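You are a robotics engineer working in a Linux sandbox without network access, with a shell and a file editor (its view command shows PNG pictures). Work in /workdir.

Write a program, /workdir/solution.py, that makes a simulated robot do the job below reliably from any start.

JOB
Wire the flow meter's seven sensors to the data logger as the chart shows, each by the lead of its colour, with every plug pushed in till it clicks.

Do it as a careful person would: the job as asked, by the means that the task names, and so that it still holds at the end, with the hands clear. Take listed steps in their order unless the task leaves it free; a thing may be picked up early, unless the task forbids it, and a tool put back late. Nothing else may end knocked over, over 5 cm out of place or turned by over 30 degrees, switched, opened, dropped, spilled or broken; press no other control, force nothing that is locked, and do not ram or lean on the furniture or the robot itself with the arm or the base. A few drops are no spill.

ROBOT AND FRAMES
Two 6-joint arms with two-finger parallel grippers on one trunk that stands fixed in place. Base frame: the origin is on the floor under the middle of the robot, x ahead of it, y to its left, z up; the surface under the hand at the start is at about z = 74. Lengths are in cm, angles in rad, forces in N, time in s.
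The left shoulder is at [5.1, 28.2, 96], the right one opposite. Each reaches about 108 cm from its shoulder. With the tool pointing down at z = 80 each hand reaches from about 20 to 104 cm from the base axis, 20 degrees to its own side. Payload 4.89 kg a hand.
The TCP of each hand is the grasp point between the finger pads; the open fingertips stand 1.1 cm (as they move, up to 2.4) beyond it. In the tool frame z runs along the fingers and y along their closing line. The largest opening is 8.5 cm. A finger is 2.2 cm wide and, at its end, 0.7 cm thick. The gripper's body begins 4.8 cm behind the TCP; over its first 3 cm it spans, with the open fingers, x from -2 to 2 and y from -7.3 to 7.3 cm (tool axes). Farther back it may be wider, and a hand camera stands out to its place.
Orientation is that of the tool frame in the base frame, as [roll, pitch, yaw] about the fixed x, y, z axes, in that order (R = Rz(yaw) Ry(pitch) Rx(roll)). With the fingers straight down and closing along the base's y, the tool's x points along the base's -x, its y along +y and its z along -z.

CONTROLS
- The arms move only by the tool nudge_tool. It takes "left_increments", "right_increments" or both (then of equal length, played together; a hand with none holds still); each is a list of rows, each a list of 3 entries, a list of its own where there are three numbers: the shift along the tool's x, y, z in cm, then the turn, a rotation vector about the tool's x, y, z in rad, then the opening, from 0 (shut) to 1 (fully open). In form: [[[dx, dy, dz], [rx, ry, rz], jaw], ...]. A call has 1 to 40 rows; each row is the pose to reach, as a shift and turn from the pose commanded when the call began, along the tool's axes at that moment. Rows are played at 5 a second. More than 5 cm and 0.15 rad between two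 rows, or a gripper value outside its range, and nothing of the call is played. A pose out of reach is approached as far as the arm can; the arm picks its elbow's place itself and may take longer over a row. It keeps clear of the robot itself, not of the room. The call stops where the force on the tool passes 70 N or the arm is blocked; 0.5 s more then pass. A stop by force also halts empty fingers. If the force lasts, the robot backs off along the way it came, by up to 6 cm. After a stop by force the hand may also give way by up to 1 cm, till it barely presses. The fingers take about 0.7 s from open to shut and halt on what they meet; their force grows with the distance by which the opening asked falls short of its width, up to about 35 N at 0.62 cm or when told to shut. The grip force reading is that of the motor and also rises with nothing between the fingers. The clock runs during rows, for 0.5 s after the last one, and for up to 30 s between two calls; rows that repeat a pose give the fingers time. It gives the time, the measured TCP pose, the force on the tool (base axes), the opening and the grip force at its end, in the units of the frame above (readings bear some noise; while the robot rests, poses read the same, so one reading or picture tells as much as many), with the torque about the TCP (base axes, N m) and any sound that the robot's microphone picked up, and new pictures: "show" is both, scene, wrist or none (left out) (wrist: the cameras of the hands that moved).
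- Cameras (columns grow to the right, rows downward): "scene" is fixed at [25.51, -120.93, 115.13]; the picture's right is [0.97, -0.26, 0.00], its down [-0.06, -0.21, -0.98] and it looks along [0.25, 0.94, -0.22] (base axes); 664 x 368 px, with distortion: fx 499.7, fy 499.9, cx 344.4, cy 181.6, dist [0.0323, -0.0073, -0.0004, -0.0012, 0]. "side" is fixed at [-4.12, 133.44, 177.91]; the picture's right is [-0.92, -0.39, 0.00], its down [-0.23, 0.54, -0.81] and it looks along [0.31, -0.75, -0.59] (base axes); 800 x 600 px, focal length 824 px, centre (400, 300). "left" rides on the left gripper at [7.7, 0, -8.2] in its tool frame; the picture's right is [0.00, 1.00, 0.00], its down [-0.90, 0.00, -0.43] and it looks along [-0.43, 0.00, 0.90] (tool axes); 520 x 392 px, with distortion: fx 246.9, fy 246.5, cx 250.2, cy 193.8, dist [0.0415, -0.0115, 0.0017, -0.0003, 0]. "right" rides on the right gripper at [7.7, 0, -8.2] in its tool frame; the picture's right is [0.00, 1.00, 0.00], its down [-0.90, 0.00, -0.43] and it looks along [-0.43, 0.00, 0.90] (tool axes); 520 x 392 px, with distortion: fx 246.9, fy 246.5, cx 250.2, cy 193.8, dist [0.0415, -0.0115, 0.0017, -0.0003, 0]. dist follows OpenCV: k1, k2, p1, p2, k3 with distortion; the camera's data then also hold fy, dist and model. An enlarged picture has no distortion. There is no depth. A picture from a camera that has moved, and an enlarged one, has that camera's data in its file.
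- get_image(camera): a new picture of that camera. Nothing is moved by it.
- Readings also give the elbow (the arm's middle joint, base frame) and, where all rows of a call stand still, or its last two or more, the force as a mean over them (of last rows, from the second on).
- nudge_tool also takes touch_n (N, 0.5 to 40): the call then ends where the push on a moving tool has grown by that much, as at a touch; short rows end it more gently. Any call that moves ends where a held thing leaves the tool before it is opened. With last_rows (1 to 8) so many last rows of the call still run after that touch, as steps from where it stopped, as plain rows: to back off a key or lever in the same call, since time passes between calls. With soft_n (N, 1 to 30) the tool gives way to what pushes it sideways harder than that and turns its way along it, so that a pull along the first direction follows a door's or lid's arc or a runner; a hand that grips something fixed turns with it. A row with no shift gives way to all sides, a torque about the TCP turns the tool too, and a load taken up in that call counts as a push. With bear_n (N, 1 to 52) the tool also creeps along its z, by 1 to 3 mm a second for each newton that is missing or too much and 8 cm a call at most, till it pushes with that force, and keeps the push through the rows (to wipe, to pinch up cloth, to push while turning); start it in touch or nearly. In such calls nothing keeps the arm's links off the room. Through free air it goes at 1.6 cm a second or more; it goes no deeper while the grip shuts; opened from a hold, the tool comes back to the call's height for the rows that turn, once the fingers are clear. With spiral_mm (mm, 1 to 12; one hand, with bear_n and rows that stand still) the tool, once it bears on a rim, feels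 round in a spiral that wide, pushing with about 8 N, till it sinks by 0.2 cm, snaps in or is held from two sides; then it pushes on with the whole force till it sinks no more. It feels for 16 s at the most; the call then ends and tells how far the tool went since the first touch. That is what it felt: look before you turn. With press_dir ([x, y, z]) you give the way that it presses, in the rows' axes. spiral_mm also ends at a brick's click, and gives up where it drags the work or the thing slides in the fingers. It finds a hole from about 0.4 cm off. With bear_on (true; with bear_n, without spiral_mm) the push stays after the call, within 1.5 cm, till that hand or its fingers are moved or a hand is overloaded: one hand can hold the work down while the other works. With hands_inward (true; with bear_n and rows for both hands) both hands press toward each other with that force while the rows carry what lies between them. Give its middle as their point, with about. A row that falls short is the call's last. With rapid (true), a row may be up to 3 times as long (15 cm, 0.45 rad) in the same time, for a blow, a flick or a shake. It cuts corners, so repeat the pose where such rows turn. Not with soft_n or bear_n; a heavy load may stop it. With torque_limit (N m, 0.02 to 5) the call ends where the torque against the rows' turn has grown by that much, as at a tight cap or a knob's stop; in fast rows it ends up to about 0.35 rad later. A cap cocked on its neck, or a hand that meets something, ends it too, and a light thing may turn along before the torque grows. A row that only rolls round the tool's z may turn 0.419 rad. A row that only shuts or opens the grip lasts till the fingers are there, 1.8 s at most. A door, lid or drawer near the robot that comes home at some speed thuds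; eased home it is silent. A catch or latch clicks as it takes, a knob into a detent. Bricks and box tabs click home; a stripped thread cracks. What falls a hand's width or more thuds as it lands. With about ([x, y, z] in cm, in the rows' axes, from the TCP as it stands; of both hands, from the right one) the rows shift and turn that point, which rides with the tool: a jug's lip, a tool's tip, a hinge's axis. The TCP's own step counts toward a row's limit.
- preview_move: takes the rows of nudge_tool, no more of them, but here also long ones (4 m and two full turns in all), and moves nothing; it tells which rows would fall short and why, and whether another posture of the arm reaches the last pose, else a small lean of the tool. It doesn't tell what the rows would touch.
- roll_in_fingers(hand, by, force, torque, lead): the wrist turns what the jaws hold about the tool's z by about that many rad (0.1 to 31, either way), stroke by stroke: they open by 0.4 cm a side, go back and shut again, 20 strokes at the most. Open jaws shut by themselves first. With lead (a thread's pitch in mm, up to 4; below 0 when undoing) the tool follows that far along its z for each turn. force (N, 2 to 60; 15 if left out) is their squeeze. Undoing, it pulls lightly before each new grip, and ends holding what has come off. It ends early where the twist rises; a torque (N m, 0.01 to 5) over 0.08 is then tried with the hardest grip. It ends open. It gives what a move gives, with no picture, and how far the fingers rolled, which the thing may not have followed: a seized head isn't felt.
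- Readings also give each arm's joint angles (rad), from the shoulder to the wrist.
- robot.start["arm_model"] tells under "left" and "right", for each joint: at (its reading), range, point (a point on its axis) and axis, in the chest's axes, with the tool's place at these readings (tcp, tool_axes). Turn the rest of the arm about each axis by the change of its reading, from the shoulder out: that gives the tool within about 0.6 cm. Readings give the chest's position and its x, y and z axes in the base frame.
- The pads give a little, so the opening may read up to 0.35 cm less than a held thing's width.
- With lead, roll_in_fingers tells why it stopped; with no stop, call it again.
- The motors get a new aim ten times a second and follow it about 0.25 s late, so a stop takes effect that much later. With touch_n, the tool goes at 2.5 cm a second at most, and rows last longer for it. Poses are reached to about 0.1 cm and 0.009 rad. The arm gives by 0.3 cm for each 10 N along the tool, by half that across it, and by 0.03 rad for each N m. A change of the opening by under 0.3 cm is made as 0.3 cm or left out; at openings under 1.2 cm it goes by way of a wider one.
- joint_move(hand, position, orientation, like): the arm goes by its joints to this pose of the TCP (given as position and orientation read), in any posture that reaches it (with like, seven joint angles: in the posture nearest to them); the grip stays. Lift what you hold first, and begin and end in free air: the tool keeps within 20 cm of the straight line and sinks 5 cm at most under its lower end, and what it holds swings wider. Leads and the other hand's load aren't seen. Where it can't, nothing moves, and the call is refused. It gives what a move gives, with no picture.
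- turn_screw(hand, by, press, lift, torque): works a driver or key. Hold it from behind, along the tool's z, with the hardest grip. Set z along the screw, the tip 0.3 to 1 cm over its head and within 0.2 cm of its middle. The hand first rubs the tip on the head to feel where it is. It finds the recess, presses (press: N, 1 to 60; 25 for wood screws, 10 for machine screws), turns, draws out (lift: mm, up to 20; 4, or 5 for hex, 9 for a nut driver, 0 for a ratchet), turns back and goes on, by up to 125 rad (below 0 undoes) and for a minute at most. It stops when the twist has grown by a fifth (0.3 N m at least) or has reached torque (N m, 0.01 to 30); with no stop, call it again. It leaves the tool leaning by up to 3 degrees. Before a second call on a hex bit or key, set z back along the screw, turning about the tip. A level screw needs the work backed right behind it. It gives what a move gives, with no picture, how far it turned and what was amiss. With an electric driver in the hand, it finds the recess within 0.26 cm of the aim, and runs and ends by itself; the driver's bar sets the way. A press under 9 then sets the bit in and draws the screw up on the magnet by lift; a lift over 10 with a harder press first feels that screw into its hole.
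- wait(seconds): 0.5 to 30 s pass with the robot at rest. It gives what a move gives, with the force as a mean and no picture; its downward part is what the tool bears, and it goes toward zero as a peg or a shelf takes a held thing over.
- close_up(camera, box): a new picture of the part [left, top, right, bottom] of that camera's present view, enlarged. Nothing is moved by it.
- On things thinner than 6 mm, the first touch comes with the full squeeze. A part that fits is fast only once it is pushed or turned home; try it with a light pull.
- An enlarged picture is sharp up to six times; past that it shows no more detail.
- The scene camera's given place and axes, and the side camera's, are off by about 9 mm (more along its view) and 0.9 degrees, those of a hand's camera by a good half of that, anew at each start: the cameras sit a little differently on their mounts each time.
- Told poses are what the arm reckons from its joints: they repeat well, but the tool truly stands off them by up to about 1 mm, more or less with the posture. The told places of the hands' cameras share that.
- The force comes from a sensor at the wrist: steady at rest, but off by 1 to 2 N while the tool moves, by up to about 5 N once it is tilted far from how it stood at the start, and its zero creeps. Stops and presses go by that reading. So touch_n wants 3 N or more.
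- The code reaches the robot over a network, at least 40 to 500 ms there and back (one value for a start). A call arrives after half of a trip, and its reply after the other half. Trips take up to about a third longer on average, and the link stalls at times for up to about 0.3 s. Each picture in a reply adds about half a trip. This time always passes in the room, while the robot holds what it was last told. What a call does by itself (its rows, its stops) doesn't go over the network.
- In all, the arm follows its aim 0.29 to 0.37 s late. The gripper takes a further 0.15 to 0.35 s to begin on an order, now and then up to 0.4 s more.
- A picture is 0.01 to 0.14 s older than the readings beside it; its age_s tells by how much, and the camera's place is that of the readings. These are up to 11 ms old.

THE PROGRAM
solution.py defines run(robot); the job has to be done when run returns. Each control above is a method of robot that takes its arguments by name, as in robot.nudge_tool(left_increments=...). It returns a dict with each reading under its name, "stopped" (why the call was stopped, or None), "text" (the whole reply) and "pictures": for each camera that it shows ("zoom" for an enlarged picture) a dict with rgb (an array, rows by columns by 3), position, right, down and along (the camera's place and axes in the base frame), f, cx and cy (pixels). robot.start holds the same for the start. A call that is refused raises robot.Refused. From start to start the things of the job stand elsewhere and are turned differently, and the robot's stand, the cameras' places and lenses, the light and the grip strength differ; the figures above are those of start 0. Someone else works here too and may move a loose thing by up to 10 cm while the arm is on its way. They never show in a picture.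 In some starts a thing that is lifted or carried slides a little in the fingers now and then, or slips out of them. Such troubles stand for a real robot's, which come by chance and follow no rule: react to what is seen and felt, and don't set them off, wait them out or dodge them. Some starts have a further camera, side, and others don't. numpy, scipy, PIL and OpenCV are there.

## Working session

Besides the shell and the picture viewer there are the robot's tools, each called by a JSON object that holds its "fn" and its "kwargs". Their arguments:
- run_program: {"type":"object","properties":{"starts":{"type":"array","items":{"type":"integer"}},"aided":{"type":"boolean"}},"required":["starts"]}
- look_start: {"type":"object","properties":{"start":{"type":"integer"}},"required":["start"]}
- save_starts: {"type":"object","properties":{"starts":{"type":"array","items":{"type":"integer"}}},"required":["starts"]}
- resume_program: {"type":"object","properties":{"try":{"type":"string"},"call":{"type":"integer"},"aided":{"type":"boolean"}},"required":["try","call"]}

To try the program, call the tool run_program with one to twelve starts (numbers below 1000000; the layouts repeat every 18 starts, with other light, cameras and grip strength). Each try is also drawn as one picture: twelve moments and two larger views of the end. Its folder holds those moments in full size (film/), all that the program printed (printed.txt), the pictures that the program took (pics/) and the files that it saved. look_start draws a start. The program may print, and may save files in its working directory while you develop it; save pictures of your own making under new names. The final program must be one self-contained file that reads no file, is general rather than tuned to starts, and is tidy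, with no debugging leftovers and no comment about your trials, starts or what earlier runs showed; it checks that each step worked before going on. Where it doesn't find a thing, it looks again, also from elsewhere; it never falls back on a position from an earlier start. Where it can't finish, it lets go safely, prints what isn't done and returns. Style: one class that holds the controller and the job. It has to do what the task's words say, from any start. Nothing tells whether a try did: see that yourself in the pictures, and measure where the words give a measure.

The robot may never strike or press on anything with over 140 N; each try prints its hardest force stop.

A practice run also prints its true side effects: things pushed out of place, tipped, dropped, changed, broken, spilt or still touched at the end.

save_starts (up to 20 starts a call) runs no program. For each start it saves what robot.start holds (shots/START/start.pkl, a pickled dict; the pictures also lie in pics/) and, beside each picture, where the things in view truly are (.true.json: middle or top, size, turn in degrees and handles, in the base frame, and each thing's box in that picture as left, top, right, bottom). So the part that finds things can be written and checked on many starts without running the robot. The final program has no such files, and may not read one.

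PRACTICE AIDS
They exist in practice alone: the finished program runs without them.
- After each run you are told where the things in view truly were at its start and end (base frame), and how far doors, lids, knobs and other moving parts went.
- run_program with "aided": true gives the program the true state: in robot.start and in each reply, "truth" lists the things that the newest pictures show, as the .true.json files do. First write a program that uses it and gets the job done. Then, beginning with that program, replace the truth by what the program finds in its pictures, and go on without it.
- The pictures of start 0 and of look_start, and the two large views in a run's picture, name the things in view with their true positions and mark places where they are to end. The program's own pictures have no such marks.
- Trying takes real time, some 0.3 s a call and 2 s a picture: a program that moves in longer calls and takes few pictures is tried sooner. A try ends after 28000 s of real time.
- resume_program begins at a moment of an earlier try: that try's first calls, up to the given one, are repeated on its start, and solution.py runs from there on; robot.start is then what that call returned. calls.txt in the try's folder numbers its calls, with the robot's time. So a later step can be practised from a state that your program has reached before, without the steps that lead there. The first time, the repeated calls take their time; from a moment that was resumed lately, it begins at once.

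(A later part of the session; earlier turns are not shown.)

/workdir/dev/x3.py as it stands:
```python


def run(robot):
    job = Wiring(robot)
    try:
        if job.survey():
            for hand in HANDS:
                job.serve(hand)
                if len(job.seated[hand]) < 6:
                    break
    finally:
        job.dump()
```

View /workdir/dev/show.png

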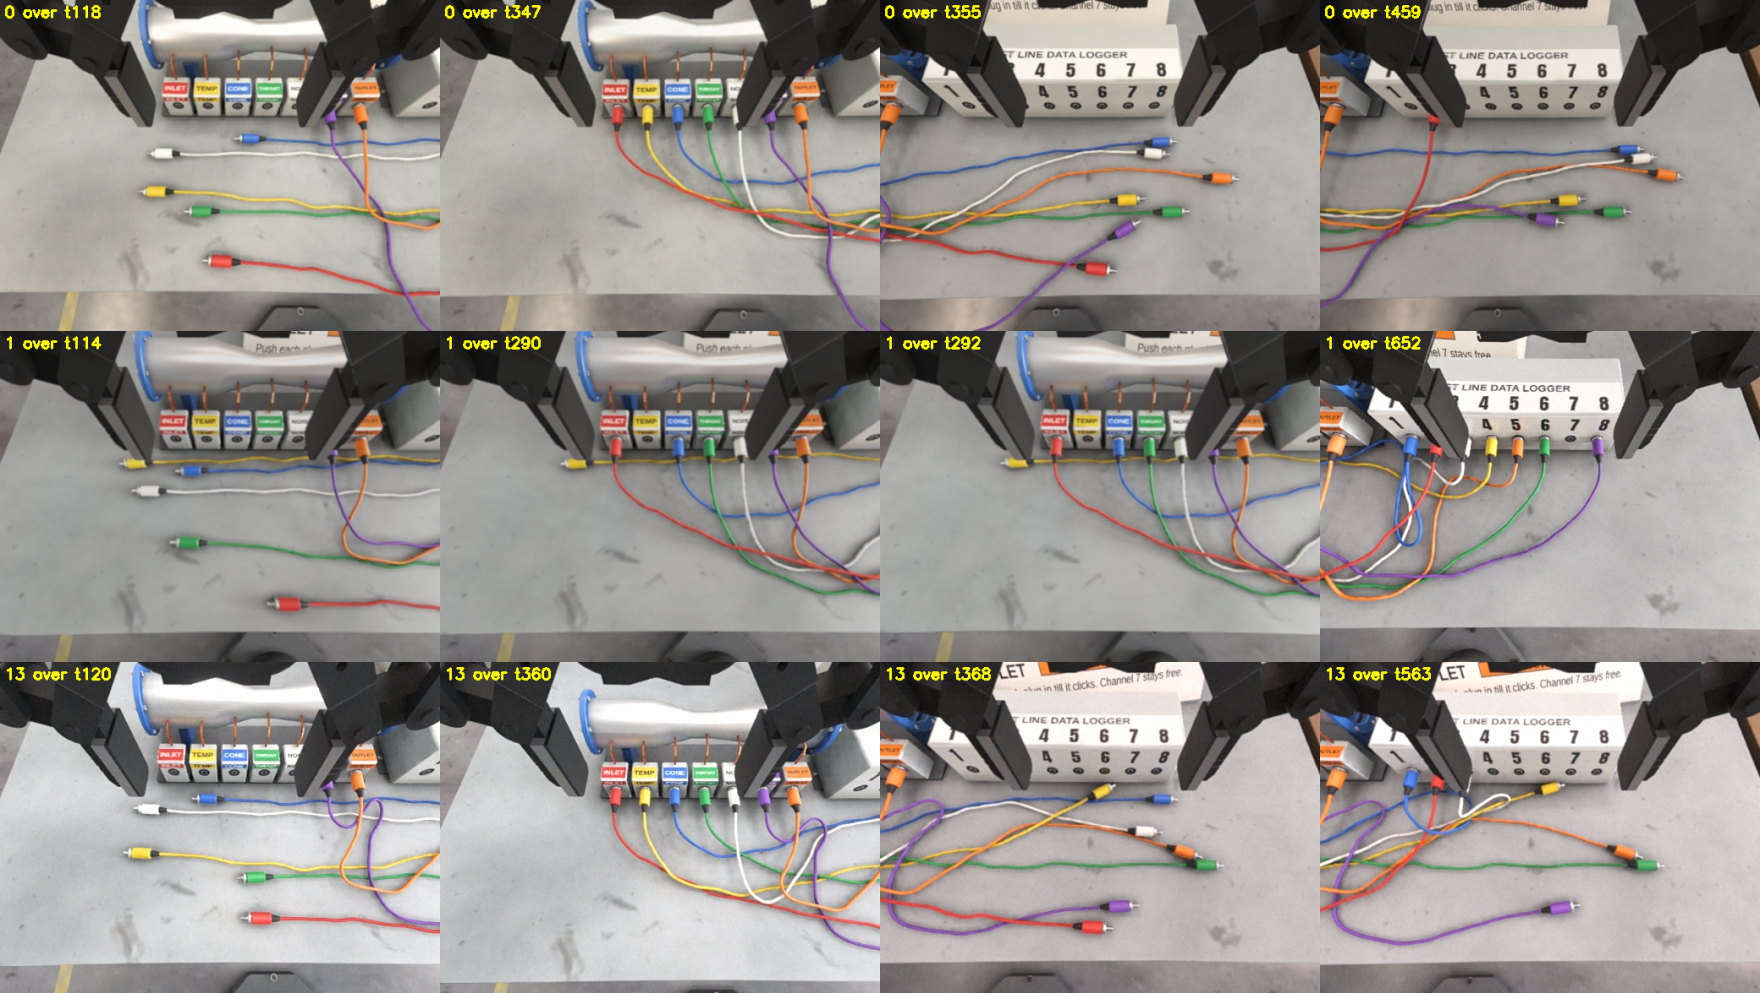

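```bash
cd /workdir; ls; ls dev runs; wc -l dev/p*.py dev/x3.py; nproc
```

```text
__pycache__
dev
pics
runs
shots
solution.py
start0
dev:
base.py
e1.py
e2.py
e3.py
fake.py
geo.py
held.pkl
load.py
m_left0.png
m_left1.png
m_right0.png
m_right1.png
m_scene0.png
m_scene1.png
mk.sh
mont.py
ov.py
p0_head.py
p1_geom.py
p2_pic.py
p3_sock.py
p4_move.py
p5_read.py
p6_hold.py
p6_room.py
p7_work.py
p8_job.py
p9_dev.py
show.png
show.py
t10.py
t11.py
t12.py
t13.py
t14.py
t15.py
t16.py
t17.py
t2.py
t3.py
t4.py
t5.py
t6.py
t7.py
t8.py
t9.py
t_l.py
t_ortho.py
t_plugs.py
w.py
x1.py
x2.py
x3.py

runs:
002_start0
003_start0
004_start0
005_start0
005_start14
006_start1
006_start10
006_start11
006_start13
006_start14
006_start16
006_start17
006_start3
006_start5
006_start8
006_start9
007_start1
008_start0
008_start1
009_start0
009_start1
009_start13
009_start5
   63 dev/p0_head.py
   65 dev/p1_geom.py
  173 dev/p2_pic.py
   89 dev/p3_sock.py
   80 dev/p4_move.py
   94 dev/p5_read.py
   68 dev/p6_hold.py
  122 dev/p6_room.py
  185 dev/p7_work.py
  123 dev/p8_job.py
   45 dev/p9_dev.py
   12 dev/x3.py
 1119 total
2
```

```bash
cd /workdir/dev; cat p0_head.py p1_geom.py p2_pic.py
```

```text
"""Wires the flow meter's sensors to the data logger as the chart shows.

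Lengths are in cm and angles in rad, in the robot's base frame. The left hand
serves the meter and the right hand the logger.
"""
from types import SimpleNamespace as Record

import cv2
import numpy as np
from scipy import ndimage, optimize
from scipy.spatial.transform import Rotation

HANDS = ("left", "right")
OUTWARD = {"left": 1, "right": -1}
UP = np.array([0.0, 0.0, 1.0])
TABLE = 74.0
FULL_OPENING = 8.5

# Hue of each coloured lead in degrees; the seventh lead is white.
HUES = {"red": 1, "orange": 25, "yellow": 48, "green": 134, "blue": 219, "purple": 276}
COLOURS = (*HUES, "white")

# A plug's parts as (place along its axis, radius), from the barrel's middle.
BARREL = ((-1.28, 0.65), (-1.18, 0.75), (1.18, 0.75), (1.28, 0.65))
BOOT = ((-2.47, 0.29), (-1.28, 0.5))
PLUG_RADIUS = 0.75
COLLAR_END = 1.62
PIN_END = 2.6

# The edges that a hand's camera sees of a held plug: place along the axis, radius,
# first and last angle from the top, and whether it is brighter outside (1) or inside (-1).
PLUG_EDGES = (
    (-2.46, 0.19, 0.1, 1.1, -1),
    (-2.3, 0.315, 1.35, 1.7, 1),
    (-1.95, 0.38, 1.35, 1.7, 1),
    (-1.6, 0.44, 1.35, 1.7, 1),
    (-1.28, 0.48, 0.1, 1.3, 1),
    (-1.12, 0.75, 0.1, 1.0, 0),
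    (-1.12, 0.75, 1.6, 2.1, 0),
    (1.21, 0.75, 0.1, 0.9, 0),
    (1.42, 0.75, 0.1, 0.8, 0),
    (1.67, 0.75, 0.1, 0.8, 0),
)

# The socket rows: number of sockets and their spacing, by the hand that serves them.
ROWS = {"left": (7, 4.5), "right": (8, 3.9)}
SOCKET_HEIGHT = 3.6
SOCKET_RADIUS = 0.83

# Boxes round each device, as (behind its face, left of its row's middle, above the table).
BODIES = {
    "left": [((-0.5, -17, -1), (15, 17, 0.4)), ((0, -15.3, -1), (3.2, 15.3, 6.2)),
             ((2.4, -14, -1), (7, 14, 10)), ((5.5, -17.3, -1), (15, 17.3, 13.5))],
    "right": [((0, -16.3, -1), (10, 16.3, 8.5)), ((0, -18.3, -1), (10, 18.3, 0.6))],
}

# The hand leans back this far with a plug, so that its body clears the devices.
LEAN = 0.17
CARRY_HEIGHT = 6.3


class Wiring:
    """The controller and the job."""

    # ------------------------------------------------------------ geometry

    @staticmethod
    def heading(yaw, pitch=0.0):
        """Unit vector with this bearing and rise."""
        return np.array([np.cos(yaw) * np.cos(pitch), np.sin(yaw) * np.cos(pitch), np.sin(pitch)])

    @staticmethod
    def wrap(angle):
        return (angle + np.pi) % (2 * np.pi) - np.pi

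    @staticmethod
    def attitude(yaw=0.0, lean=0.0, roll=0.0):
        """Tool axes: fingers down, the camera looking along the bearing yaw, the
        hand leaning back by lean and rolled to the right about that bearing."""
        turn = Rotation.from_euler("ZXY", [yaw, roll, -lean]).as_matrix()
        return turn @ np.diag([-1.0, 1.0, -1.0])

    @staticmethod
    def project(view, points):
        """Pixels of points in a view."""
        local = (np.asarray(points, float) - view.place) @ view.axes
        depth = np.maximum(local[..., 2], 1e-3)
        x, y = local[..., 0] / depth, local[..., 1] / depth
        k1, k2, p1, p2, k3 = view.dist
        r = np.minimum(x * x + y * y, 3.0)
        gain = 1 + r * (k1 + r * (k2 + r * k3))
        u = x * gain + 2 * p1 * x * y + p2 * (r + 2 * x * x)
        v = y * gain + 2 * p2 * x * y + p1 * (r + 2 * y * y)
        return np.stack([u, v], -1) * view.focal + view.centre

    @staticmethod
    def rays(view, pixels):
        """Lines of sight through pixels of a view."""
        flat = (np.asarray(pixels, float).reshape(-1, 1, 2) - view.centre) / view.focal
        flat = cv2.undistortPoints(flat, np.eye(3), view.dist).reshape(-1, 2)
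        return np.column_stack([flat, np.ones(len(flat))]) @ view.axes.T

    def on_plane(self, view, pixels, point, normal=UP):
        """Where the lines of sight through pixels meet a plane."""
        rays = self.rays(view, pixels)
        reach = (point - view.place) @ normal / (rays @ normal)
        return view.place + rays * reach[:, None]

    def sample(self, view, layer, points, outside=0.0):
        """Values of a layer of the view at a two-dimensional array of points."""
        pixels = np.clip(self.project(view, points), -99, 9999).astype(np.float32)
        return cv2.remap(layer, pixels[..., 0], pixels[..., 1], cv2.INTER_LINEAR,
                         borderMode=cv2.BORDER_CONSTANT, borderValue=(outside,) * 4)

    @staticmethod
    def grid(origin, across, down, columns, rows):
        """Points of a plane as an array of rows by columns."""
        return origin + np.asarray(columns)[None, :, None] * across + np.asarray(rows)[:, None, None] * down

    @staticmethod
    def corners(xs, ys, zs):
        return np.array([[x, y, z] for x in xs for y in ys for z in zs], float)

    def paint(self, view, mask, points, value=1):
        """Fills the outline of a convex body in a mask of the view."""
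        if ((points - view.place) @ view.axes[:, 2]).min() > 0.2:
            pixels = np.clip(self.project(view, points), -9999, 9999)
            cv2.fillConvexPoly(mask, cv2.convexHull(np.rint(pixels).astype(np.int32)), value)

    # ------------------------------------------------------------ pictures

    def view_of(self, hand, picture):
        """A picture of a hand's camera, with the camera's place corrected."""
        view = Record(hand=hand, rgb=picture["rgb"], layers=None,
                      told_place=np.array(picture["position"], float),
                      told_axes=np.column_stack([picture[k] for k in ("right", "down", "along")]),
                      focal=np.array([picture["f"], picture.get("fy", picture["f"])]),
                      centre=np.array([picture["cx"], picture["cy"]]),
                      dist=np.array(picture.get("dist", np.zeros(5)), float),
                      pose=self.pose(hand), opening=self.state[hand + "_gripper_width"])
        return self.mounted(view, self.mount[hand])

    @staticmethod
    def mounted(view, mount):
        """Sets a view's camera off its told place by a shift and a turn in its own axes."""
        view.place = view.told_place + view.told_axes @ mount[:3]
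        view.axes = view.told_axes @ Rotation.from_rotvec(mount[3:]).as_matrix()
        return view

    def finger_mask(self, view, margin):
        """The pixels that the hand's own fingers cover."""
        place, axes = view.pose
        half = view.opening / 2
        tip = self.finger_reach(view.opening) + margin
        wide = 1.15 + margin
        mask = np.zeros(view.rgb.shape[:2], np.uint8)
        for side in (-1, 1):
            pad = self.corners((-wide, wide), (side * (half - margin), side * (half + 1.0 + margin)), (tip, tip - 4))
            link = self.corners((-wide - 0.3, wide + 0.3), (side * (half - margin), side * (half + 2.0 + margin)),
                                (tip - 3.4, tip - 5.5))
            knuckle = self.corners((-2.0, 2.0 + margin), (side * 0.5, side * 7.0), (-6.5,))
            for part in ((pad, link), (link, knuckle)):
                self.paint(view, mask, place + np.vstack(part) @ axes.T)
        self.paint(view, mask, place + self.corners((-2, 2 + margin), (-4, 4), (-4.8 + margin, -6.5)) @ axes.T)
        return mask

    @staticmethod
    def balanced(rgb):
        """The picture without its colour cast."""
        image = rgb.astype(np.float32)
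        pixels = image[::4, ::4].reshape(-1, 3)
        top = pixels.max(1)
        greys = pixels[(top > 60) & (top < 250) & (pixels.min(1) > 0.68 * top)]
        if len(greys) > 50:
            image /= np.median(greys / greys.mean(1, keepdims=True), 0)
        return image

    def layers(self, view):
        """For each pixel, how far it is of each lead's colour, dark, or seen at all."""
        if view.layers is None:
            image = cv2.GaussianBlur(self.balanced(view.rgb), (0, 0), 0.6)
            hue, saturation, value = cv2.split(cv2.cvtColor(image / 255, cv2.COLOR_RGB2HSV))
            grey = image.mean(2) / 255
            seen = 1.0 - self.finger_mask(view, 0.15 if self.calibrated else 0.6).astype(np.float32)
            scale = view.focal[0] / (1.2 * (view.place[2] - TABLE))
            ground = self.ground_level(grey, (saturation < 0.2) & (seen > 0) & (grey > 0.2), scale)
            vivid = np.clip((saturation - 0.22) / 0.26, 0, 1) * np.clip((value / ground - 0.25) / 0.15, 0, 1)
            off = np.abs((hue[..., None] - np.float32(list(HUES.values())) + 180) % 360 - 180)
            nearest = np.where(off.min(2) < 35, off.argmin(2), -1)
            found = {colour: vivid * (nearest == k) for k, colour in enumerate(HUES)}
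            found["white"] = np.clip((grey / ground - 1.06) / 0.12, 0, 1) * np.clip((0.24 - saturation) / 0.1, 0, 1)
            found["dark"] = np.clip((0.78 - value / ground) / 0.3, 0, 1) * (1 - vivid)
            view.layers = dict(found, seen=seen, grey=grey)
        return view.layers

    @staticmethod
    def ground_level(grey, usable, scale):
        """The brightness of the plain surface round each pixel; scale is in pixels a cm."""
        size = tuple(max(8, int(side * min(1.0, 3.0 / scale))) for side in grey.shape[::-1])
        plain = cv2.resize(np.float32(usable), size, interpolation=cv2.INTER_AREA) > 0.9
        small = cv2.resize(grey, size, interpolation=cv2.INTER_AREA)
        unshaded = ndimage.binary_erosion(plain, np.ones((3, 3)), border_value=1)
        if unshaded.any():
            small = small[tuple(ndimage.distance_transform_edt(~unshaded, return_distances=False, return_indices=True))]
        level = ndimage.percentile_filter(small[::2, ::2], 65, 11, mode="nearest")
        return np.maximum(cv2.resize(level, grey.shape[::-1]), 0.1)

    # --------------------------------------------------------------- plugs

    def outline(self, view, middle, axis, part):
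        """The outline of a part of a plug in a view, as a polygon."""
        across = np.cross(UP, axis)
        across /= np.linalg.norm(across)
        turn = np.linspace(0, 2 * np.pi, 24, endpoint=False)[:, None]
        ring = np.cos(turn) * across + np.sin(turn) * np.cross(axis, across)
        points = np.vstack([middle + along * axis + radius * ring for along, radius in part])
        return cv2.convexHull(self.project(view, points).astype(np.float32))[:, 0]

    @staticmethod
    def integral(sums, polygon):
        """Sum of a layer inside a polygon, from its running sums along the rows, and the area."""
        edges = np.roll(polygon, -1, 0) - polygon
        steps = np.float32((np.arange(12) + 0.5) / 12)[:, None, None]
        points = polygon + edges * steps
        values = ndimage.map_coordinates(sums, [points[..., 1], points[..., 0] - 0.5], order=1, mode="nearest")
        area = points[..., 0].mean(0) @ edges[:, 1]
        return np.sign(area) * (values.mean(0) @ edges[:, 1]), abs(area)

    def plug_evidence(self, view, colour):
        """Running sums of the evidence for and against a barrel and a boot."""
        layers = self.layers(view)
        own, dark = layers[colour], layers["dark"]
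        others = np.clip(sum(layers[c] for c in HUES if c != colour), 0, 1)
        against = np.clip(1 - own - dark - 0.8 * others, 0, 1)
        return [np.cumsum((good - against - 0.3 * bad) * layers["seen"], 1) for good, bad in ((own, dark), (dark, own))]

    def plug_match(self, view, evidence, middle, axis):
        """How well a barrel and a boot at this pose explain the view, each from -1 to 1."""
        parts = [self.integral(sums, self.outline(view, middle, axis, part))
                 for sums, part in zip(evidence, (BARREL, BOOT))]
        return np.array([total / max(area, 1e-6) for total, area in parts])

    def fit_plug(self, view, evidence, start, yaw):
        """The pose of a lying plug that suits the view best, near a first guess."""
        def misfit(p):
            return -self.plug_match(view, evidence, start + [p[0], p[1], 0], self.heading(yaw + p[2])) @ [1.0, 0.6]

        simplex = np.vstack([np.zeros(3), np.diag([0.3, 0.3, 0.15])])
        best = optimize.minimize(misfit, np.zeros(3), method="Nelder-Mead",
                                 options=dict(initial_simplex=simplex, xatol=0.01, fatol=0.002)).x
        return start + [best[0], best[1], 0], self.wrap(yaw + best[2])

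    def find_plugs(self, view, colours=COLOURS, around=None, reach=45.0):
        """The plugs that lie on the table in a view."""
        layers = self.layers(view)
        step = 0.15
        span = np.arange(-reach, reach, step)
        origin = np.array([*(view.pose[0] if around is None else around)[:2], TABLE + PLUG_RADIUS])
        points = self.grid(origin, np.array([0, 1.0, 0]), np.array([1.0, 0, 0]), span, span)
        steep = np.linalg.norm(points - view.place, axis=2) < 2.0 * (view.place[2] - TABLE)
        free = np.float32(self.sample(view, layers["seen"], points) * steep * self.in_sight(view, points))
        dark = cv2.blur(self.sample(view, layers["dark"], points) * free, (4, 4))
        disc = cv2.getStructuringElement(cv2.MORPH_ELLIPSE, (11, 11)).astype(np.float32)
        turns = np.linspace(-np.pi, np.pi, 36, endpoint=False)
        ways = np.array([np.cos(turns), np.sin(turns)]) / step
        plugs = []
        for colour in colours:
            flat = self.sample(view, layers[colour], points) * free
            fill = cv2.filter2D(flat, -1, disc / disc.sum())
            weight = fill * 0.2 + cv2.GaussianBlur(flat, (0, 0), 0.8 / step)
            peaks = (weight == cv2.dilate(weight, np.ones((11, 11)))) & (fill > 0.45) & (cv2.blur(flat, (33, 33)) < 0.45)
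            evidence = None
            for peak in np.argwhere(peaks):
                behind = np.max([ndimage.map_coordinates(dark, peak[:, None] - ways * back, order=1)
                                 for back in (1.3, 1.8, 2.3)], 0)
                if behind.max() < 0.25:
                    continue
                evidence = evidence or self.plug_evidence(view, colour)
                start = points[tuple(peak)]
                yaw = max(turns[behind > 0.2],
                          key=lambda t: self.plug_match(view, evidence, start, self.heading(t)).sum())
                middle, yaw = self.fit_plug(view, evidence, start, yaw)
                barrel, boot = self.plug_match(view, evidence, middle, self.heading(yaw))
                beside = self.grid(middle, self.heading(yaw), self.heading(yaw + np.pi / 2), (-1, 0, 1), (-1.9, -1.6, 1.6, 1.9))
                spill = self.sample(view, layers[colour], beside).mean()
                tail = self.grid(middle, self.heading(yaw), self.heading(yaw + np.pi / 2), (-2.6, -2.2, -1.8), (-1.2, 1.2))
                spill += self.sample(view, layers["dark"], tail).mean()
                score = barrel + 0.6 * boot - spill
                if barrel > 0.25 and boot > -0.2 and score > 0.5:
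                    plugs.append(Record(colour=colour, middle=middle, yaw=yaw, score=score, view=view))
        return self.distinct(plugs)

    @staticmethod
    def distinct(plugs):
        """The best sighting of each plug, at most two of a colour."""
        kept = []
        for plug in sorted(plugs, key=lambda p: -p.score):
            same = [k for k in kept if k.colour == plug.colour]
            if len(same) < 2 and all(np.linalg.norm(k.middle - plug.middle) > 3.0 for k in same):
                kept.append(plug)
        return kept
```

```bash
cd /workdir/dev; cat p3_sock.py p4_move.py p5_read.py
```

```text
    # ------------------------------------------------------------- sockets

    def match_socket(self, view, guess, yaw, search):
        """The middle of a socket near a guess, in the upright plane across the
        bearing yaw, and how well it matches."""
        step = 0.04
        span = np.arange(-1.2, 1.21, step)
        radius = np.hypot(*np.meshgrid(span, span))
        pattern = np.float32(np.select([radius < 0.3, radius < 0.39, radius < SOCKET_RADIUS], [0.15, 0.7, 0.25], 1.0))
        blur = max(0.04, 0.9 * np.linalg.norm(guess - view.place) / view.focal[0])
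        pattern = cv2.GaussianBlur(pattern, (0, 0), blur / step)
        shifts = int(search / step)
        wide = np.arange(-shifts, len(span) + shifts) * step + span[0]
        across = self.heading(yaw + np.pi / 2)
        points = self.grid(guess, across, UP, wide, wide)
        layers = self.layers(view)
        scores = cv2.matchTemplate(self.sample(view, layers["grey"], points), pattern, cv2.TM_CCOEFF_NORMED)
        row, column = np.unravel_index(scores[1:-1, 1:-1].argmax(), np.subtract(scores.shape, 2))
        near = scores[row:row + 3, column:column + 3]
        fine = [np.clip((a - c) / (2 * min(a - 2 * b + c, -1e-9)), -1, 1) for a, b, c in (near[1], near[:, 1])]
        middle = guess + step * ((column + 1 + fine[0] - shifts) * across + (row + 1 + fine[1] - shifts) * UP)
        seen = self.sample(view, layers["seen"], self.grid(middle, across, UP, span[::6], span[::6])).min()
        return middle, near[1, 1] * (seen > 0.9)

    def find_row(self, view, count, pitch):
        """The row of so many sockets at this spacing in a view, or None."""
        grey = self.layers(view)["grey"]
        spots = grey < 0.62 * cv2.morphologyEx(grey, cv2.MORPH_CLOSE, np.ones((27, 27)))
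        _, _, stats, centres = cv2.connectedComponentsWithStats(np.uint8(spots))
        centres = centres[(stats[:, 4] > 12) & (stats[:, 2:4].max(1) < 45)]
        if len(centres) < count:
            return None
        guesses = self.on_plane(view, centres, UP * (TABLE + SOCKET_HEIGHT))
        ahead = (guesses - view.place) @ view.axes[:, 2]
        matches = [self.match_socket(view, guess, 0.0, 0.4) for guess in guesses[(ahead > 8) & (ahead < 60)]]
        points = np.array([middle for middle, score in matches if score > 0.75]).reshape(-1, 3)
        if len(points) < count:
            return None
        points = self.on_plane(view, self.project(view, points), UP * (TABLE + SOCKET_HEIGHT))
        for first in points:
            for last in points:
                stride = (last - first) / (count - 1)
                if stride[1] < 0.7 * pitch or abs(np.linalg.norm(stride) / pitch - 1) > 0.05:
                    continue
                wanted = first + np.arange(-1, count + 1)[:, None] * stride
                there = np.linalg.norm(wanted[:, None] - points, axis=2).min(1) < 0.6
                if there[1:-1].all() and not there[[0, -1]].any():
                    yaw = np.arctan2(stride[1], stride[0]) - np.pi / 2
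                    return Record(count=count, pitch=np.linalg.norm(stride), middle=(first + last) / 2, yaw=yaw)
        return None

    def sockets(self, row):
        """The sockets of a row, from the left as the robot faces them."""
        places = ((row.count - 1) / 2 - np.arange(row.count)) * row.pitch
        return row.middle + places[:, None] * self.heading(row.yaw + np.pi / 2)

    def calibrate(self, hand, views):
        """Finds how a hand's camera sits on its mount and where its row of sockets
        is, from views of the row. Tells whether the views agree."""
        row = self.rows[hand]

        def apply(p):
            row.middle, row.yaw, row.pitch = p[6:9].copy(), p[9], p[10]
            self.mount[hand] = p[:6].copy()
            for view in views:
                self.mounted(view, p[:6])

        def misfit(p):
            apply(p)
            places = self.sockets(row)
            errors = [(self.project(view, places[which]) - pixels).ravel() for view, which, pixels in sightings]
            beliefs = [p[:3] / 0.5, p[3:6] / 0.01, [(p[8] - TABLE - SOCKET_HEIGHT) / 0.05, (p[10] - ROWS[hand][1]) / 0.01]]
            return np.concatenate([np.concatenate(errors) / 0.5, *beliefs])

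        p = np.array([*self.mount[hand], *row.middle, row.yaw, row.pitch])
        for search in (1.8, 0.5):
            sightings = []
            for view in views:
                matches = [self.match_socket(view, place, row.yaw, search) for place in self.sockets(row)]
                which = [k for k, (_, score) in enumerate(matches) if score > 0.75]
                if len(which) >= 3:
                    sightings.append((view, which, self.project(view, [matches[k][0] for k in which])))
            if len(sightings) < 3:
                return False
            p = optimize.least_squares(misfit, p, loss="soft_l1", x_scale=[1] * 3 + [0.02] * 3 + [1] * 3 + [0.02] * 2).x
            error = 0.5 * np.median(np.abs(misfit(p)[:-8]))
        self.note("calib", hand, p.round(3), error, [len(w) for _, w, _ in sightings])  # DEV
        return error < 0.8

    # -------------------------------------------------------------- motion

    def __init__(self, robot):
        self.robot = robot
        self.state = robot.start
        self.opening = {hand: FULL_OPENING for hand in HANDS}
        self.mount = {hand: np.zeros(6) for hand in HANDS}
        self.calibrated = False
        self.rows = {}
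        self.targets = {}
        self.seated = {hand: set() for hand in HANDS}
        self.first_view = {hand: self.view_of(hand, self.state["pictures"][hand]) for hand in HANDS}

    def pose(self, hand):
        axes = Rotation.from_euler("xyz", self.state[hand + "_orientation"]).as_matrix()
        return np.array(self.state[hand + "_position"], float), axes

    def path(self, hand, goals, step, turn):
        """The poses, a row apart, that lead through the goals."""
        place, axes = self.pose(hand)
        poses = []
        for goal, goal_axes in goals:
            spin = Rotation.from_matrix(axes.T @ goal_axes).as_rotvec()
            count = int(max(np.linalg.norm(goal - place) / step, np.linalg.norm(spin) / turn)) + 1
            poses += [(place + (goal - place) * k / count, axes @ Rotation.from_rotvec(spin * k / count).as_matrix())
                      for k in range(1, count + 1)]
            place, axes = goal, goal_axes
        return poses

    def move(self, goals, step=3.5, turn=0.13, **options):
        """Takes each hand named through its list of (place, axes). Tells whether they all arrived."""
        paths = {hand: self.path(hand, route, step, turn) for hand, route in goals.items()}
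        length = max(len(path) for path in paths.values())
        for first in range(0, length, 40):
            rows = {}
            for hand, path in paths.items():
                place, axes = self.pose(hand)
                poses = [path[min(k, len(path) - 1)] for k in range(first, min(first + 40, length))]
                rows[hand + "_increments"] = [
                    [((goal - place) @ axes).tolist(), Rotation.from_matrix(axes.T @ goal_axes).as_rotvec().tolist(),
                     self.opening[hand] / FULL_OPENING] for goal, goal_axes in poses]
            self.state = self.robot.nudge_tool(**rows, **options)
            self.trace(goals)  # DEV
            if self.state["stopped"] or not self.arrived({hand: path[min(first + 40, len(path)) - 1] for hand, path in paths.items()}):
                return False
        return True

    def arrived(self, goals):
        return all(np.linalg.norm(self.pose(hand)[0] - place) < 0.7
                   and Rotation.from_matrix(self.pose(hand)[1].T @ axes).magnitude() < 0.08
                   for hand, (place, axes) in goals.items())

    def look(self, hand, points=None):
        """A new view from a hand's camera; given points, an enlarged one that holds them all."""
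        if points is None:
            view = self.view_of(hand, self.robot.get_image(camera=hand)["pictures"][hand])
        else:
            whole = self.camera(hand)
            size = np.array(whole.rgb.shape[1::-1], float)
            pixels = self.project(whole, points)
            extent = size * np.clip((np.ptp(pixels, axis=0) / size).max(), 1 / 6, 1)
            corner = np.clip((pixels.min(0) + pixels.max(0) - extent) / 2, 0, size - extent)
            box = [int(value) for value in (*corner, *(corner + extent))]
            view = self.view_of(hand, self.robot.close_up(camera=hand, box=box)["pictures"]["zoom"])
        self.keep(view)  # DEV
        return view

    def camera(self, hand, pose=None):
        """The view that a hand's camera has at its present pose or another, without the picture."""
        view = Record(**vars(self.first_view[hand]))
        (start, start_axes), (place, axes) = view.pose, pose or self.pose(hand)
        view.told_place = place + axes @ start_axes.T @ (view.told_place - start)
        view.told_axes = axes @ start_axes.T @ view.told_axes
        return self.mounted(view, self.mount[hand])

    def pose_to_see(self, hand, target, distance, axes):
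        """The pose with these axes that has the target in the middle of the hand's picture."""
        camera = self.camera(hand, (np.zeros(3), axes))
        return target - camera.place - distance * camera.axes[:, 2], axes

    # ---------------------------------------------------- labels and chart

    def face_patch(self, view, image, row, socket, half_width, low, high):
        """What an image of the view shows on a device's face above a socket, seen square on."""
        right = -self.heading(row.yaw + np.pi / 2)
        points = self.grid(socket, right, UP, np.arange(-half_width, half_width, 0.04), np.arange(high, low, -0.04))
        return self.sample(view, image, points)

    def read_labels(self, view):
        """The meter's socket for each colour, from the labels above them, or None."""
        row, image = self.rows["left"], self.balanced(view.rgb) / 255
        tints = [self.face_patch(view, image, row, socket, 1.4, 1.2, 1.9).mean((0, 1)) for socket in self.sockets(row)]
        hue, saturation, _ = cv2.cvtColor(np.float32([tints]), cv2.COLOR_RGB2HSV)[0].T
        doubt = [np.abs((hue - wanted + 180) % 360 - 180) / 25 + (saturation < 0.16) for wanted in HUES.values()]
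        doubt = np.array([*doubt, saturation / 0.16])
        colours, sockets = optimize.linear_sum_assignment(doubt)
        self.note("labels", doubt[colours, sockets], saturation)  # DEV
        return dict(zip(COLOURS, sockets)) if doubt[colours, sockets].max() < 1 else None

    @staticmethod
    def glyph(patch):
        """The shape of the numeral in the middle of a grey patch, as a unit vector."""
        paper, darkest = np.percentile(patch, (75, 2))
        ink = np.clip((paper - patch) / max(paper - darkest, 0.05), 0, 1)
        count, _, stats, centres = cv2.connectedComponentsWithStats(np.uint8(ink > 0.5))
        height, width = patch.shape
        blots = [k for k in range(1, count) if 0.3 * height < stats[k, 3] < height and stats[k, 2] < 0.8 * width]
        if not blots:
            return np.zeros(16 * 24)
        left, top, wide, high, _ = stats[min(blots, key=lambda k: abs(centres[k, 0] - width / 2))]
        shape = cv2.resize(ink[top:top + high, left:left + wide], (16, 24), interpolation=cv2.INTER_AREA)
        shape = cv2.GaussianBlur(shape, (0, 0), 1.0).ravel()
        shape -= shape.mean()
        return shape / max(np.linalg.norm(shape), 1e-6)

    def read_numerals(self, view):
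        """The shapes of the numerals above the logger's sockets."""
        row, grey = self.rows["right"], self.layers(view)["grey"]
        return np.array([self.glyph(self.face_patch(view, grey, row, socket, 1.5, 1.2, 4.6)) for socket in self.sockets(row)])

    def find_bars(self, view):
        """The chart's coloured bars from the top down, each with its colour and the
        pixels of its left and right ends, or None."""
        ahead = view.place + 30 * view.axes[:, 2]
        origin, right, down = self.project(view, ahead - np.array([[0, 0, 0], [0, 1, 0], UP]))
        right, down = right - origin, down - origin
        hue, saturation, _ = cv2.split(cv2.cvtColor(cv2.blur(self.balanced(view.rgb), (5, 1)) / 255, cv2.COLOR_RGB2HSV))
        found = {}
        for colour, wanted in HUES.items():
            mask = (np.abs((hue - wanted + 180) % 360 - 180) < (12 if wanted < 90 else 25)) & (saturation > 0.24)
            mask = cv2.morphologyEx(cv2.morphologyEx(np.uint8(mask), cv2.MORPH_OPEN, np.ones((2, 2))), cv2.MORPH_CLOSE, np.ones((5, 31)))
            found[colour] = []
            for contour in cv2.findContours(mask, cv2.RETR_EXTERNAL, cv2.CHAIN_APPROX_NONE)[0]:
                box = cv2.boxPoints(cv2.minAreaRect(contour))
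                across, along = sorted((box[1] - box[0], box[2] - box[1]), key=np.linalg.norm)
                length, height = np.linalg.norm(along), np.linalg.norm(across)
                if length > 35 and 4 < length / max(height, 1) < 20 and cv2.contourArea(contour) > 0.55 * length * height:
                    along = along * np.sign(along @ right)
                    found[colour].append(Record(colour=colour, ends=box.mean(0) + np.outer((-0.5, 0.5), along)))
        if not all(found.values()):
            return None

        def spread(bar, other):
            return np.linalg.norm(bar.ends - other.ends, axis=1).sum() / np.linalg.norm(np.diff(bar.ends, axis=0))

        stacks = [[min(bars, key=lambda bar: spread(seed, bar)) for bars in found.values()] for seed in found["green"]]
        stack = min(stacks, key=lambda bars: sum(spread(bars[0], bar) for bar in bars))
        return sorted(stack, key=lambda bar: bar.ends.mean(0) @ down)

    def read_chart(self, view, numerals):
        """The logger's socket for each colour, how well the worst numeral matches,
        and the pixels that bound the numerals and bars; None where no chart is seen."""
        bars = self.find_bars(view)
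        if bars is None:
            return None
        pixels = np.vstack([bar.ends for bar in bars])
        cell = self.grid(np.zeros(2), np.array([1.0, 0]), np.array([0, 1.0]), np.arange(1.08, 1.4, 0.004), np.arange(-0.46, 0.46, 0.014))
        readings = []
        for white in range(len(COLOURS)):
            lines = [line for line in range(len(COLOURS)) if line != white]
            places = np.float32([(end, line) for line in lines for end in (0, 1)])
            homography = cv2.findHomography(places, pixels)[0]
            spacing = np.linalg.norm(pixels[0] - pixels[-2]) / 6
            if homography is None or np.abs(cv2.perspectiveTransform(places[None], homography) - pixels).mean() > 0.08 * spacing:
                continue
            cells = [cv2.perspectiveTransform(cell + (0, line), homography).astype(np.float32) for line in (*lines, white)]
            shapes = [self.glyph(cv2.remap(self.layers(view)["grey"], points, None, cv2.INTER_CUBIC)) for points in cells]
            likeness = shapes @ numerals.T
            lines, sockets = optimize.linear_sum_assignment(-likeness)
            bounds = cv2.perspectiveTransform(np.float32([[(-0.1, -1), (1.5, -1), (-0.1, 7), (1.5, 7)]]), homography)[0]
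            readings.append(Record(sockets=dict(zip([bar.colour for bar in bars] + ["white"], sockets)), bounds=bounds,
                                   match=likeness[lines, sockets].min(), plain=(likeness.argmax(1) == sockets).all(), likeness=likeness))
        return max(readings, key=lambda reading: reading.match, default=None)
```

```bash
cd /workdir/dev; cat p6_hold.py p6_room.py
```

```text
    # ------------------------------------------------- the plug in the hand

    @staticmethod
    def edge_probes(edges, depths):
        """Points across edges of a plug, at these depths outside them, as (along, left, up);
        and whether the outside is the brighter (1), the darker (-1) or either (0)."""
        points, senses = [], []
        for along, radius, first, last, sense in edges:
            for turn in np.outer((-1, 1), np.linspace(first, last, 5)).ravel():
                points.append([(along, (radius + d) * np.sin(turn), (radius + d) * np.cos(turn)) for d in depths])
                senses.append(sense)
        return np.array(points), np.array(senses)

    @staticmethod
    def contrast(steps, senses):
        """How strong steps in colour are, in the sense that each should have."""
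        return np.where(senses > 0, steps.max(-1), np.where(senses < 0, -steps.min(-1), np.abs(steps).max(-1)))

    def see_held(self, view, middle, axis):
        """The middle and axis of the plug between the fingers, in the tool's axes, from
        its edges in an enlarged view, and how clear these edges are from 0 to 1."""
        place, axes = view.pose
        eye = Record(**dict(vars(view), place=(view.place - place) @ axes, axes=axes.T @ view.axes))
        pivot = middle + BOOT[1][0] * axis
        sight = (pivot - eye.place) / np.linalg.norm(pivot - eye.place)
        ways = np.array([np.cross(sight, (0, 1, 0)), (0, 1, 0), sight])
        image = cv2.GaussianBlur(view.rgb.astype(np.float32), (0, 0), 1.0)
        shades = np.log(image + 12)

        def placed(poses, points):
            """Points of the plug for poses of (across the sight, aside, away, pitch, yaw)."""
            turns = np.column_stack([np.arctan2(axis[2], -axis[0]) + poses[:, 3], poses[:, 4]])
            turned = Rotation.from_euler("YZ", turns).as_matrix() * (-1, 1, -1)
            return (pivot + poses[:, :3] @ ways)[:, None] + (points.reshape(-1, 3) - (BOOT[1][0], 0, 0)) @ turned.transpose(0, 2, 1)

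        def search(start, edges, depth, *spans):
            points, senses = self.edge_probes(edges, (depth, -depth))
            poses = start + np.stack(np.meshgrid(*[np.linspace(-reach, reach, count) for reach, count in spans]), -1).reshape(-1, 5)
            values = self.sample(eye, shades, placed(poses, points))
            clarity = np.tanh(self.contrast(values[:, 0::2] - values[:, 1::2], senses) / 0.35).mean(1)
            best = np.argmax(clarity - 0.05 * poses[:, 2] ** 2 - 0.1 * poses[:, 3] ** 2)
            return poses[best], clarity[best]

        def refine(start):
            depths = np.linspace(-0.064, 0.064, 17)
            points, senses = self.edge_probes(PLUG_EDGES, depths)
            lines = placed(start[None], points).reshape(points.shape)
            strength = np.maximum(self.contrast(np.gradient(self.sample(eye, image, lines), axis=1), senses[:, None]), 0)
            crest = np.maximum(strength - 0.6 * strength.max(1, keepdims=True), 0) + 1e-6
            pixels = self.project(eye, lines)
            found = (pixels * crest[..., None]).sum(1) / crest.sum(1, keepdims=True)
            normals = pixels[:, -1] - pixels[:, 0]
            normals *= (np.tanh(strength.max(1) / 3) / np.linalg.norm(normals, axis=1))[:, None]

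            def misfit(p):
                errors = ((self.project(eye, placed(p[None], points[:, 8]))[0] - found) * normals).sum(1)
                return np.append(errors / 0.7, p[2] / 0.25)

            return optimize.least_squares(misfit, start, loss="cauchy", x_scale=(1, 1, 5, 1, 1)).x

        boot = [edge for edge in PLUG_EDGES if edge[4]]
        pose, _ = search(np.zeros(5), boot, 0.08, (1.0, 35), (0.24, 7), (0.6, 3), (0.4, 3), (0.12, 3))
        pose, _ = search(pose, boot, 0.05, (0.06, 5), (0.06, 5), (0.3, 5), (0.3, 5), (0.1, 5))
        pose, _ = search(pose * (1, 1, 0, 0, 1), PLUG_EDGES, 0.03, (0.06, 7), (0, 1), (0.9, 13), (0.6, 49), (0, 1))
        pose = refine(refine(pose))
        middle, ahead = placed(pose[None], np.array([(0, 0, 0), (1, 0, 0)]))[0]
        return middle, ahead - middle, search(pose, PLUG_EDGES[:-2], 0.04, *[(0, 1)] * 5)[1]

    # ------------------------------------------------------- room to work

    def in_row(self, row, points):
        """Points as (behind a row's face, left of its middle, above the table)."""
        return (points - row.middle) @ Rotation.from_euler("z", row.yaw).as_matrix() + SOCKET_HEIGHT * UP

    def from_row(self, row, points):
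        return row.middle + (np.asarray(points) - SOCKET_HEIGHT * UP) @ Rotation.from_euler("z", row.yaw).as_matrix().T

    def socket(self, hand, colour):
        return self.sockets(self.rows[hand])[self.targets[hand][colour]]

    def bodies(self):
        """The devices and the plugs in them, as (row, low corner, high corner)."""
        for hand, row in self.rows.items():
            for low, high in BODIES[hand]:
                yield row, np.array(low), np.array(high)
            for colour in self.seated[hand]:
                mouth = self.in_row(row, self.socket(hand, colour))
                yield row, mouth - (4.2, 0.8, 0.8), mouth + (0, 0.8, 0.8)

    def in_sight(self, view, points):
        """Which of a grid of points no device or seated plug hides from a view."""
        coarse = points[::3, ::3]
        clear = np.ones(coarse.shape[:2], bool)
        for row, low, high in self.bodies():
            eye = self.in_row(row, view.place)
            way = self.in_row(row, coarse) - eye + 1e-9
            meets = np.array([(low - eye) / way, (high - eye) / way])
            clear &= meets.min(0).max(-1) > np.minimum(meets.max(0).min(-1), 1)
        return clear.repeat(3, 0).repeat(3, 1)[:points.shape[0], :points.shape[1]]

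    @staticmethod
    def finger_reach(opening):
        """How far the fingertips stand beyond the TCP."""
        return 2.45 - 1.35 * (opening / FULL_OPENING) ** 3

    def clearance(self, pose, opening):
        """The gap between a hand at this pose and the devices with their plugs."""
        half = opening / 2
        heights = np.arange(0, 14.1, 0.5)
        steps = (0, 3.6, 4.2, 6.5, 9, 11)
        wide = np.interp(heights, steps, (half + 0.7, half + 0.9, half + 2.05, min(half + 4.05, 7.3), min(6.1 + 0.3 * half, 7.3), 6.4))
        thick = np.interp(heights, steps, (1.1, 1.1, 1.4, 1.75, 2.0, 3.8))
        points = [self.corners((-x, 0, x), np.linspace(-y, y, 9), (self.finger_reach(opening) - z,))
                  for x, y, z in zip(thick, wide, heights)]
        points.append(self.corners(np.linspace(3, 10, 6), np.linspace(-3, 3, 5), (-6, -8.5, -11)))
        points = pose[0] + np.vstack(points) @ pose[1].T
        gaps = []
        for row, low, high in self.bodies():
            local = self.in_row(row, points)
            out = np.maximum(low - local, local - high)
            gaps.append((np.linalg.norm(np.maximum(out, 0), axis=1) + np.minimum(out.max(1), 0)).min())
        return min(gaps)

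    def clutter_layer(self, view, colour):
        """How far each pixel shows something of another lead."""
        layers = self.layers(view)
        return np.clip(sum(layers[other] for other in COLOURS if other != colour), 0, 1) * layers["seen"]

    def clutter(self, view, layer, middle, yaw, reach):
        """How much of other leads lies in the way of the fingers beside a plug, from 0 to 1."""
        foot = np.array([*middle[:2], TABLE + 0.3])
        side = np.arange(0.8, reach + 0.01, 0.1)
        points = self.grid(foot, self.heading(yaw), self.heading(yaw + np.pi / 2), np.arange(-1.3, 1.31, 0.2), np.r_[-side[::-1], side])
        return float(cv2.blur(self.sample(view, layer, points), (4, 3)).max())

    # ------------------------------------------------------ ways to grasp

    def grasp(self, kind, plug, turn=0.0, lean=0.0, roll=0.0, back=0.0, gap=0.1, opening=2.2, cost=0.0):
        """A grasp of a lying plug: the hand turned off the plug's bearing by turn and set
        back from its middle by back, the closed fingertips a gap above the table."""
        yaw = self.wrap(plug.yaw + turn)
        axes = self.attitude(yaw, lean, roll)
        tip = plug.middle - back * self.heading(yaw)
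        tip[2] = TABLE + gap + 1.1 * abs(np.sin(lean)) + (opening / 2 + 0.7) * abs(np.sin(roll))
        pose = tip - self.finger_reach(0) * axes[:, 2], axes
        return Record(kind=kind, pose=pose, yaw=yaw, lean=lean, opening=opening, cost=cost + 3 * max(0, abs(yaw) - 2.0))

    def best_grasp(self, plug, shunned=()):
        """The best way to take a plug, or None. A full grasp of the barrel serves to push
        it home; one with the fingertips above the other leads, or one by its two ends
        beside a device, serves to shift it."""
        layer = self.clutter_layer(plug.view, plug.colour)
        clutter = self.clutter(plug.view, layer, plug.middle, plug.yaw, 1.85)
        grasps = [self.grasp("full", plug, lean=LEAN, roll=roll, cost=3 * abs(roll) + 6 * clutter) for roll in (0, -0.14, 0.14)]
        grasps += [self.grasp("shallow", plug, lean=0.08, gap=0.45, cost=2.0), self.grasp("reversed", plug, np.pi, gap=0.45, cost=3.5)]
        grasps += [self.grasp("ends", plug, turn + skew, lean, back=back, gap=0.8, opening=5.0, cost=4 + 3 * abs(skew) + lean + back)
                   for turn in (-np.pi / 2, np.pi / 2) for skew in (0, -0.15, 0.15, -0.3, 0.3)
                   for lean in (0.1, 0.25) for back in (0, 0.3, 0.6, 0.85)]
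        for grasp in sorted(grasps, key=lambda g: g.cost + 5 * shunned.count(g.kind)):
            if self.clearance(grasp.pose, grasp.opening) > (0.12 if grasp.kind == "ends" else 0.3):
                return grasp
        return None

    def covers(self, hand, colour, middle):
        """Whether a lead seated on this side would come to lie over a plug at middle."""
        row = self.rows[hand]
        behind, left, _ = self.in_row(row, middle) - self.in_row(row, self.socket(hand, colour))
        return behind > -22 and left * OUTWARD[hand] < (6.5 if behind > -9 else 3.0)

    def free_spot(self, hand, plug, view, before):
        """A clear place near a plug to lay it down, as its middle and bearing, out of
        the way of the leads that are to be seated before it."""
        row, side = self.rows[hand], OUTWARD[hand]
        layer = self.clutter_layer(view, plug.colour)
        layer = np.maximum(layer, 0.5 * (1 - self.layers(view)["seen"]))
        yaw = side * np.clip(side * plug.yaw if abs(plug.yaw) < 2 else 2, 0.0, 1.7)
        left = self.in_row(row, plug.middle)[1]
        spots = self.from_row(row, self.corners(np.arange(-19, -5.9, 0.5), left + side * np.arange(-8, 14.1), (PLUG_RADIUS,)))

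        def cost(spot):
            patch = self.grid(spot - 0.45 * UP, self.heading(yaw), self.heading(yaw + np.pi / 2), np.arange(-2.4, 2.7, 0.25), np.arange(-3, 3.1, 0.2))
            weight = np.interp(np.abs(np.arange(-3, 3.1, 0.2)), (2.0, 3.0), (1.0, 0.1))[:, None]
            crowd = (self.sample(view, layer, patch, 0.5) * weight).mean()
            return 100 * crowd + 0.1 * np.linalg.norm(spot - plug.middle) + 3 * sum(self.covers(hand, c, spot) for c in before)

        for spot in sorted(spots, key=cost):
            if self.clearance(self.grasp("full", Record(middle=spot, yaw=yaw), lean=LEAN).pose, 2.2) > 1.0:
                return spot, yaw
        return self.from_row(row, (-14, left, PLUG_RADIUS)), yaw
```

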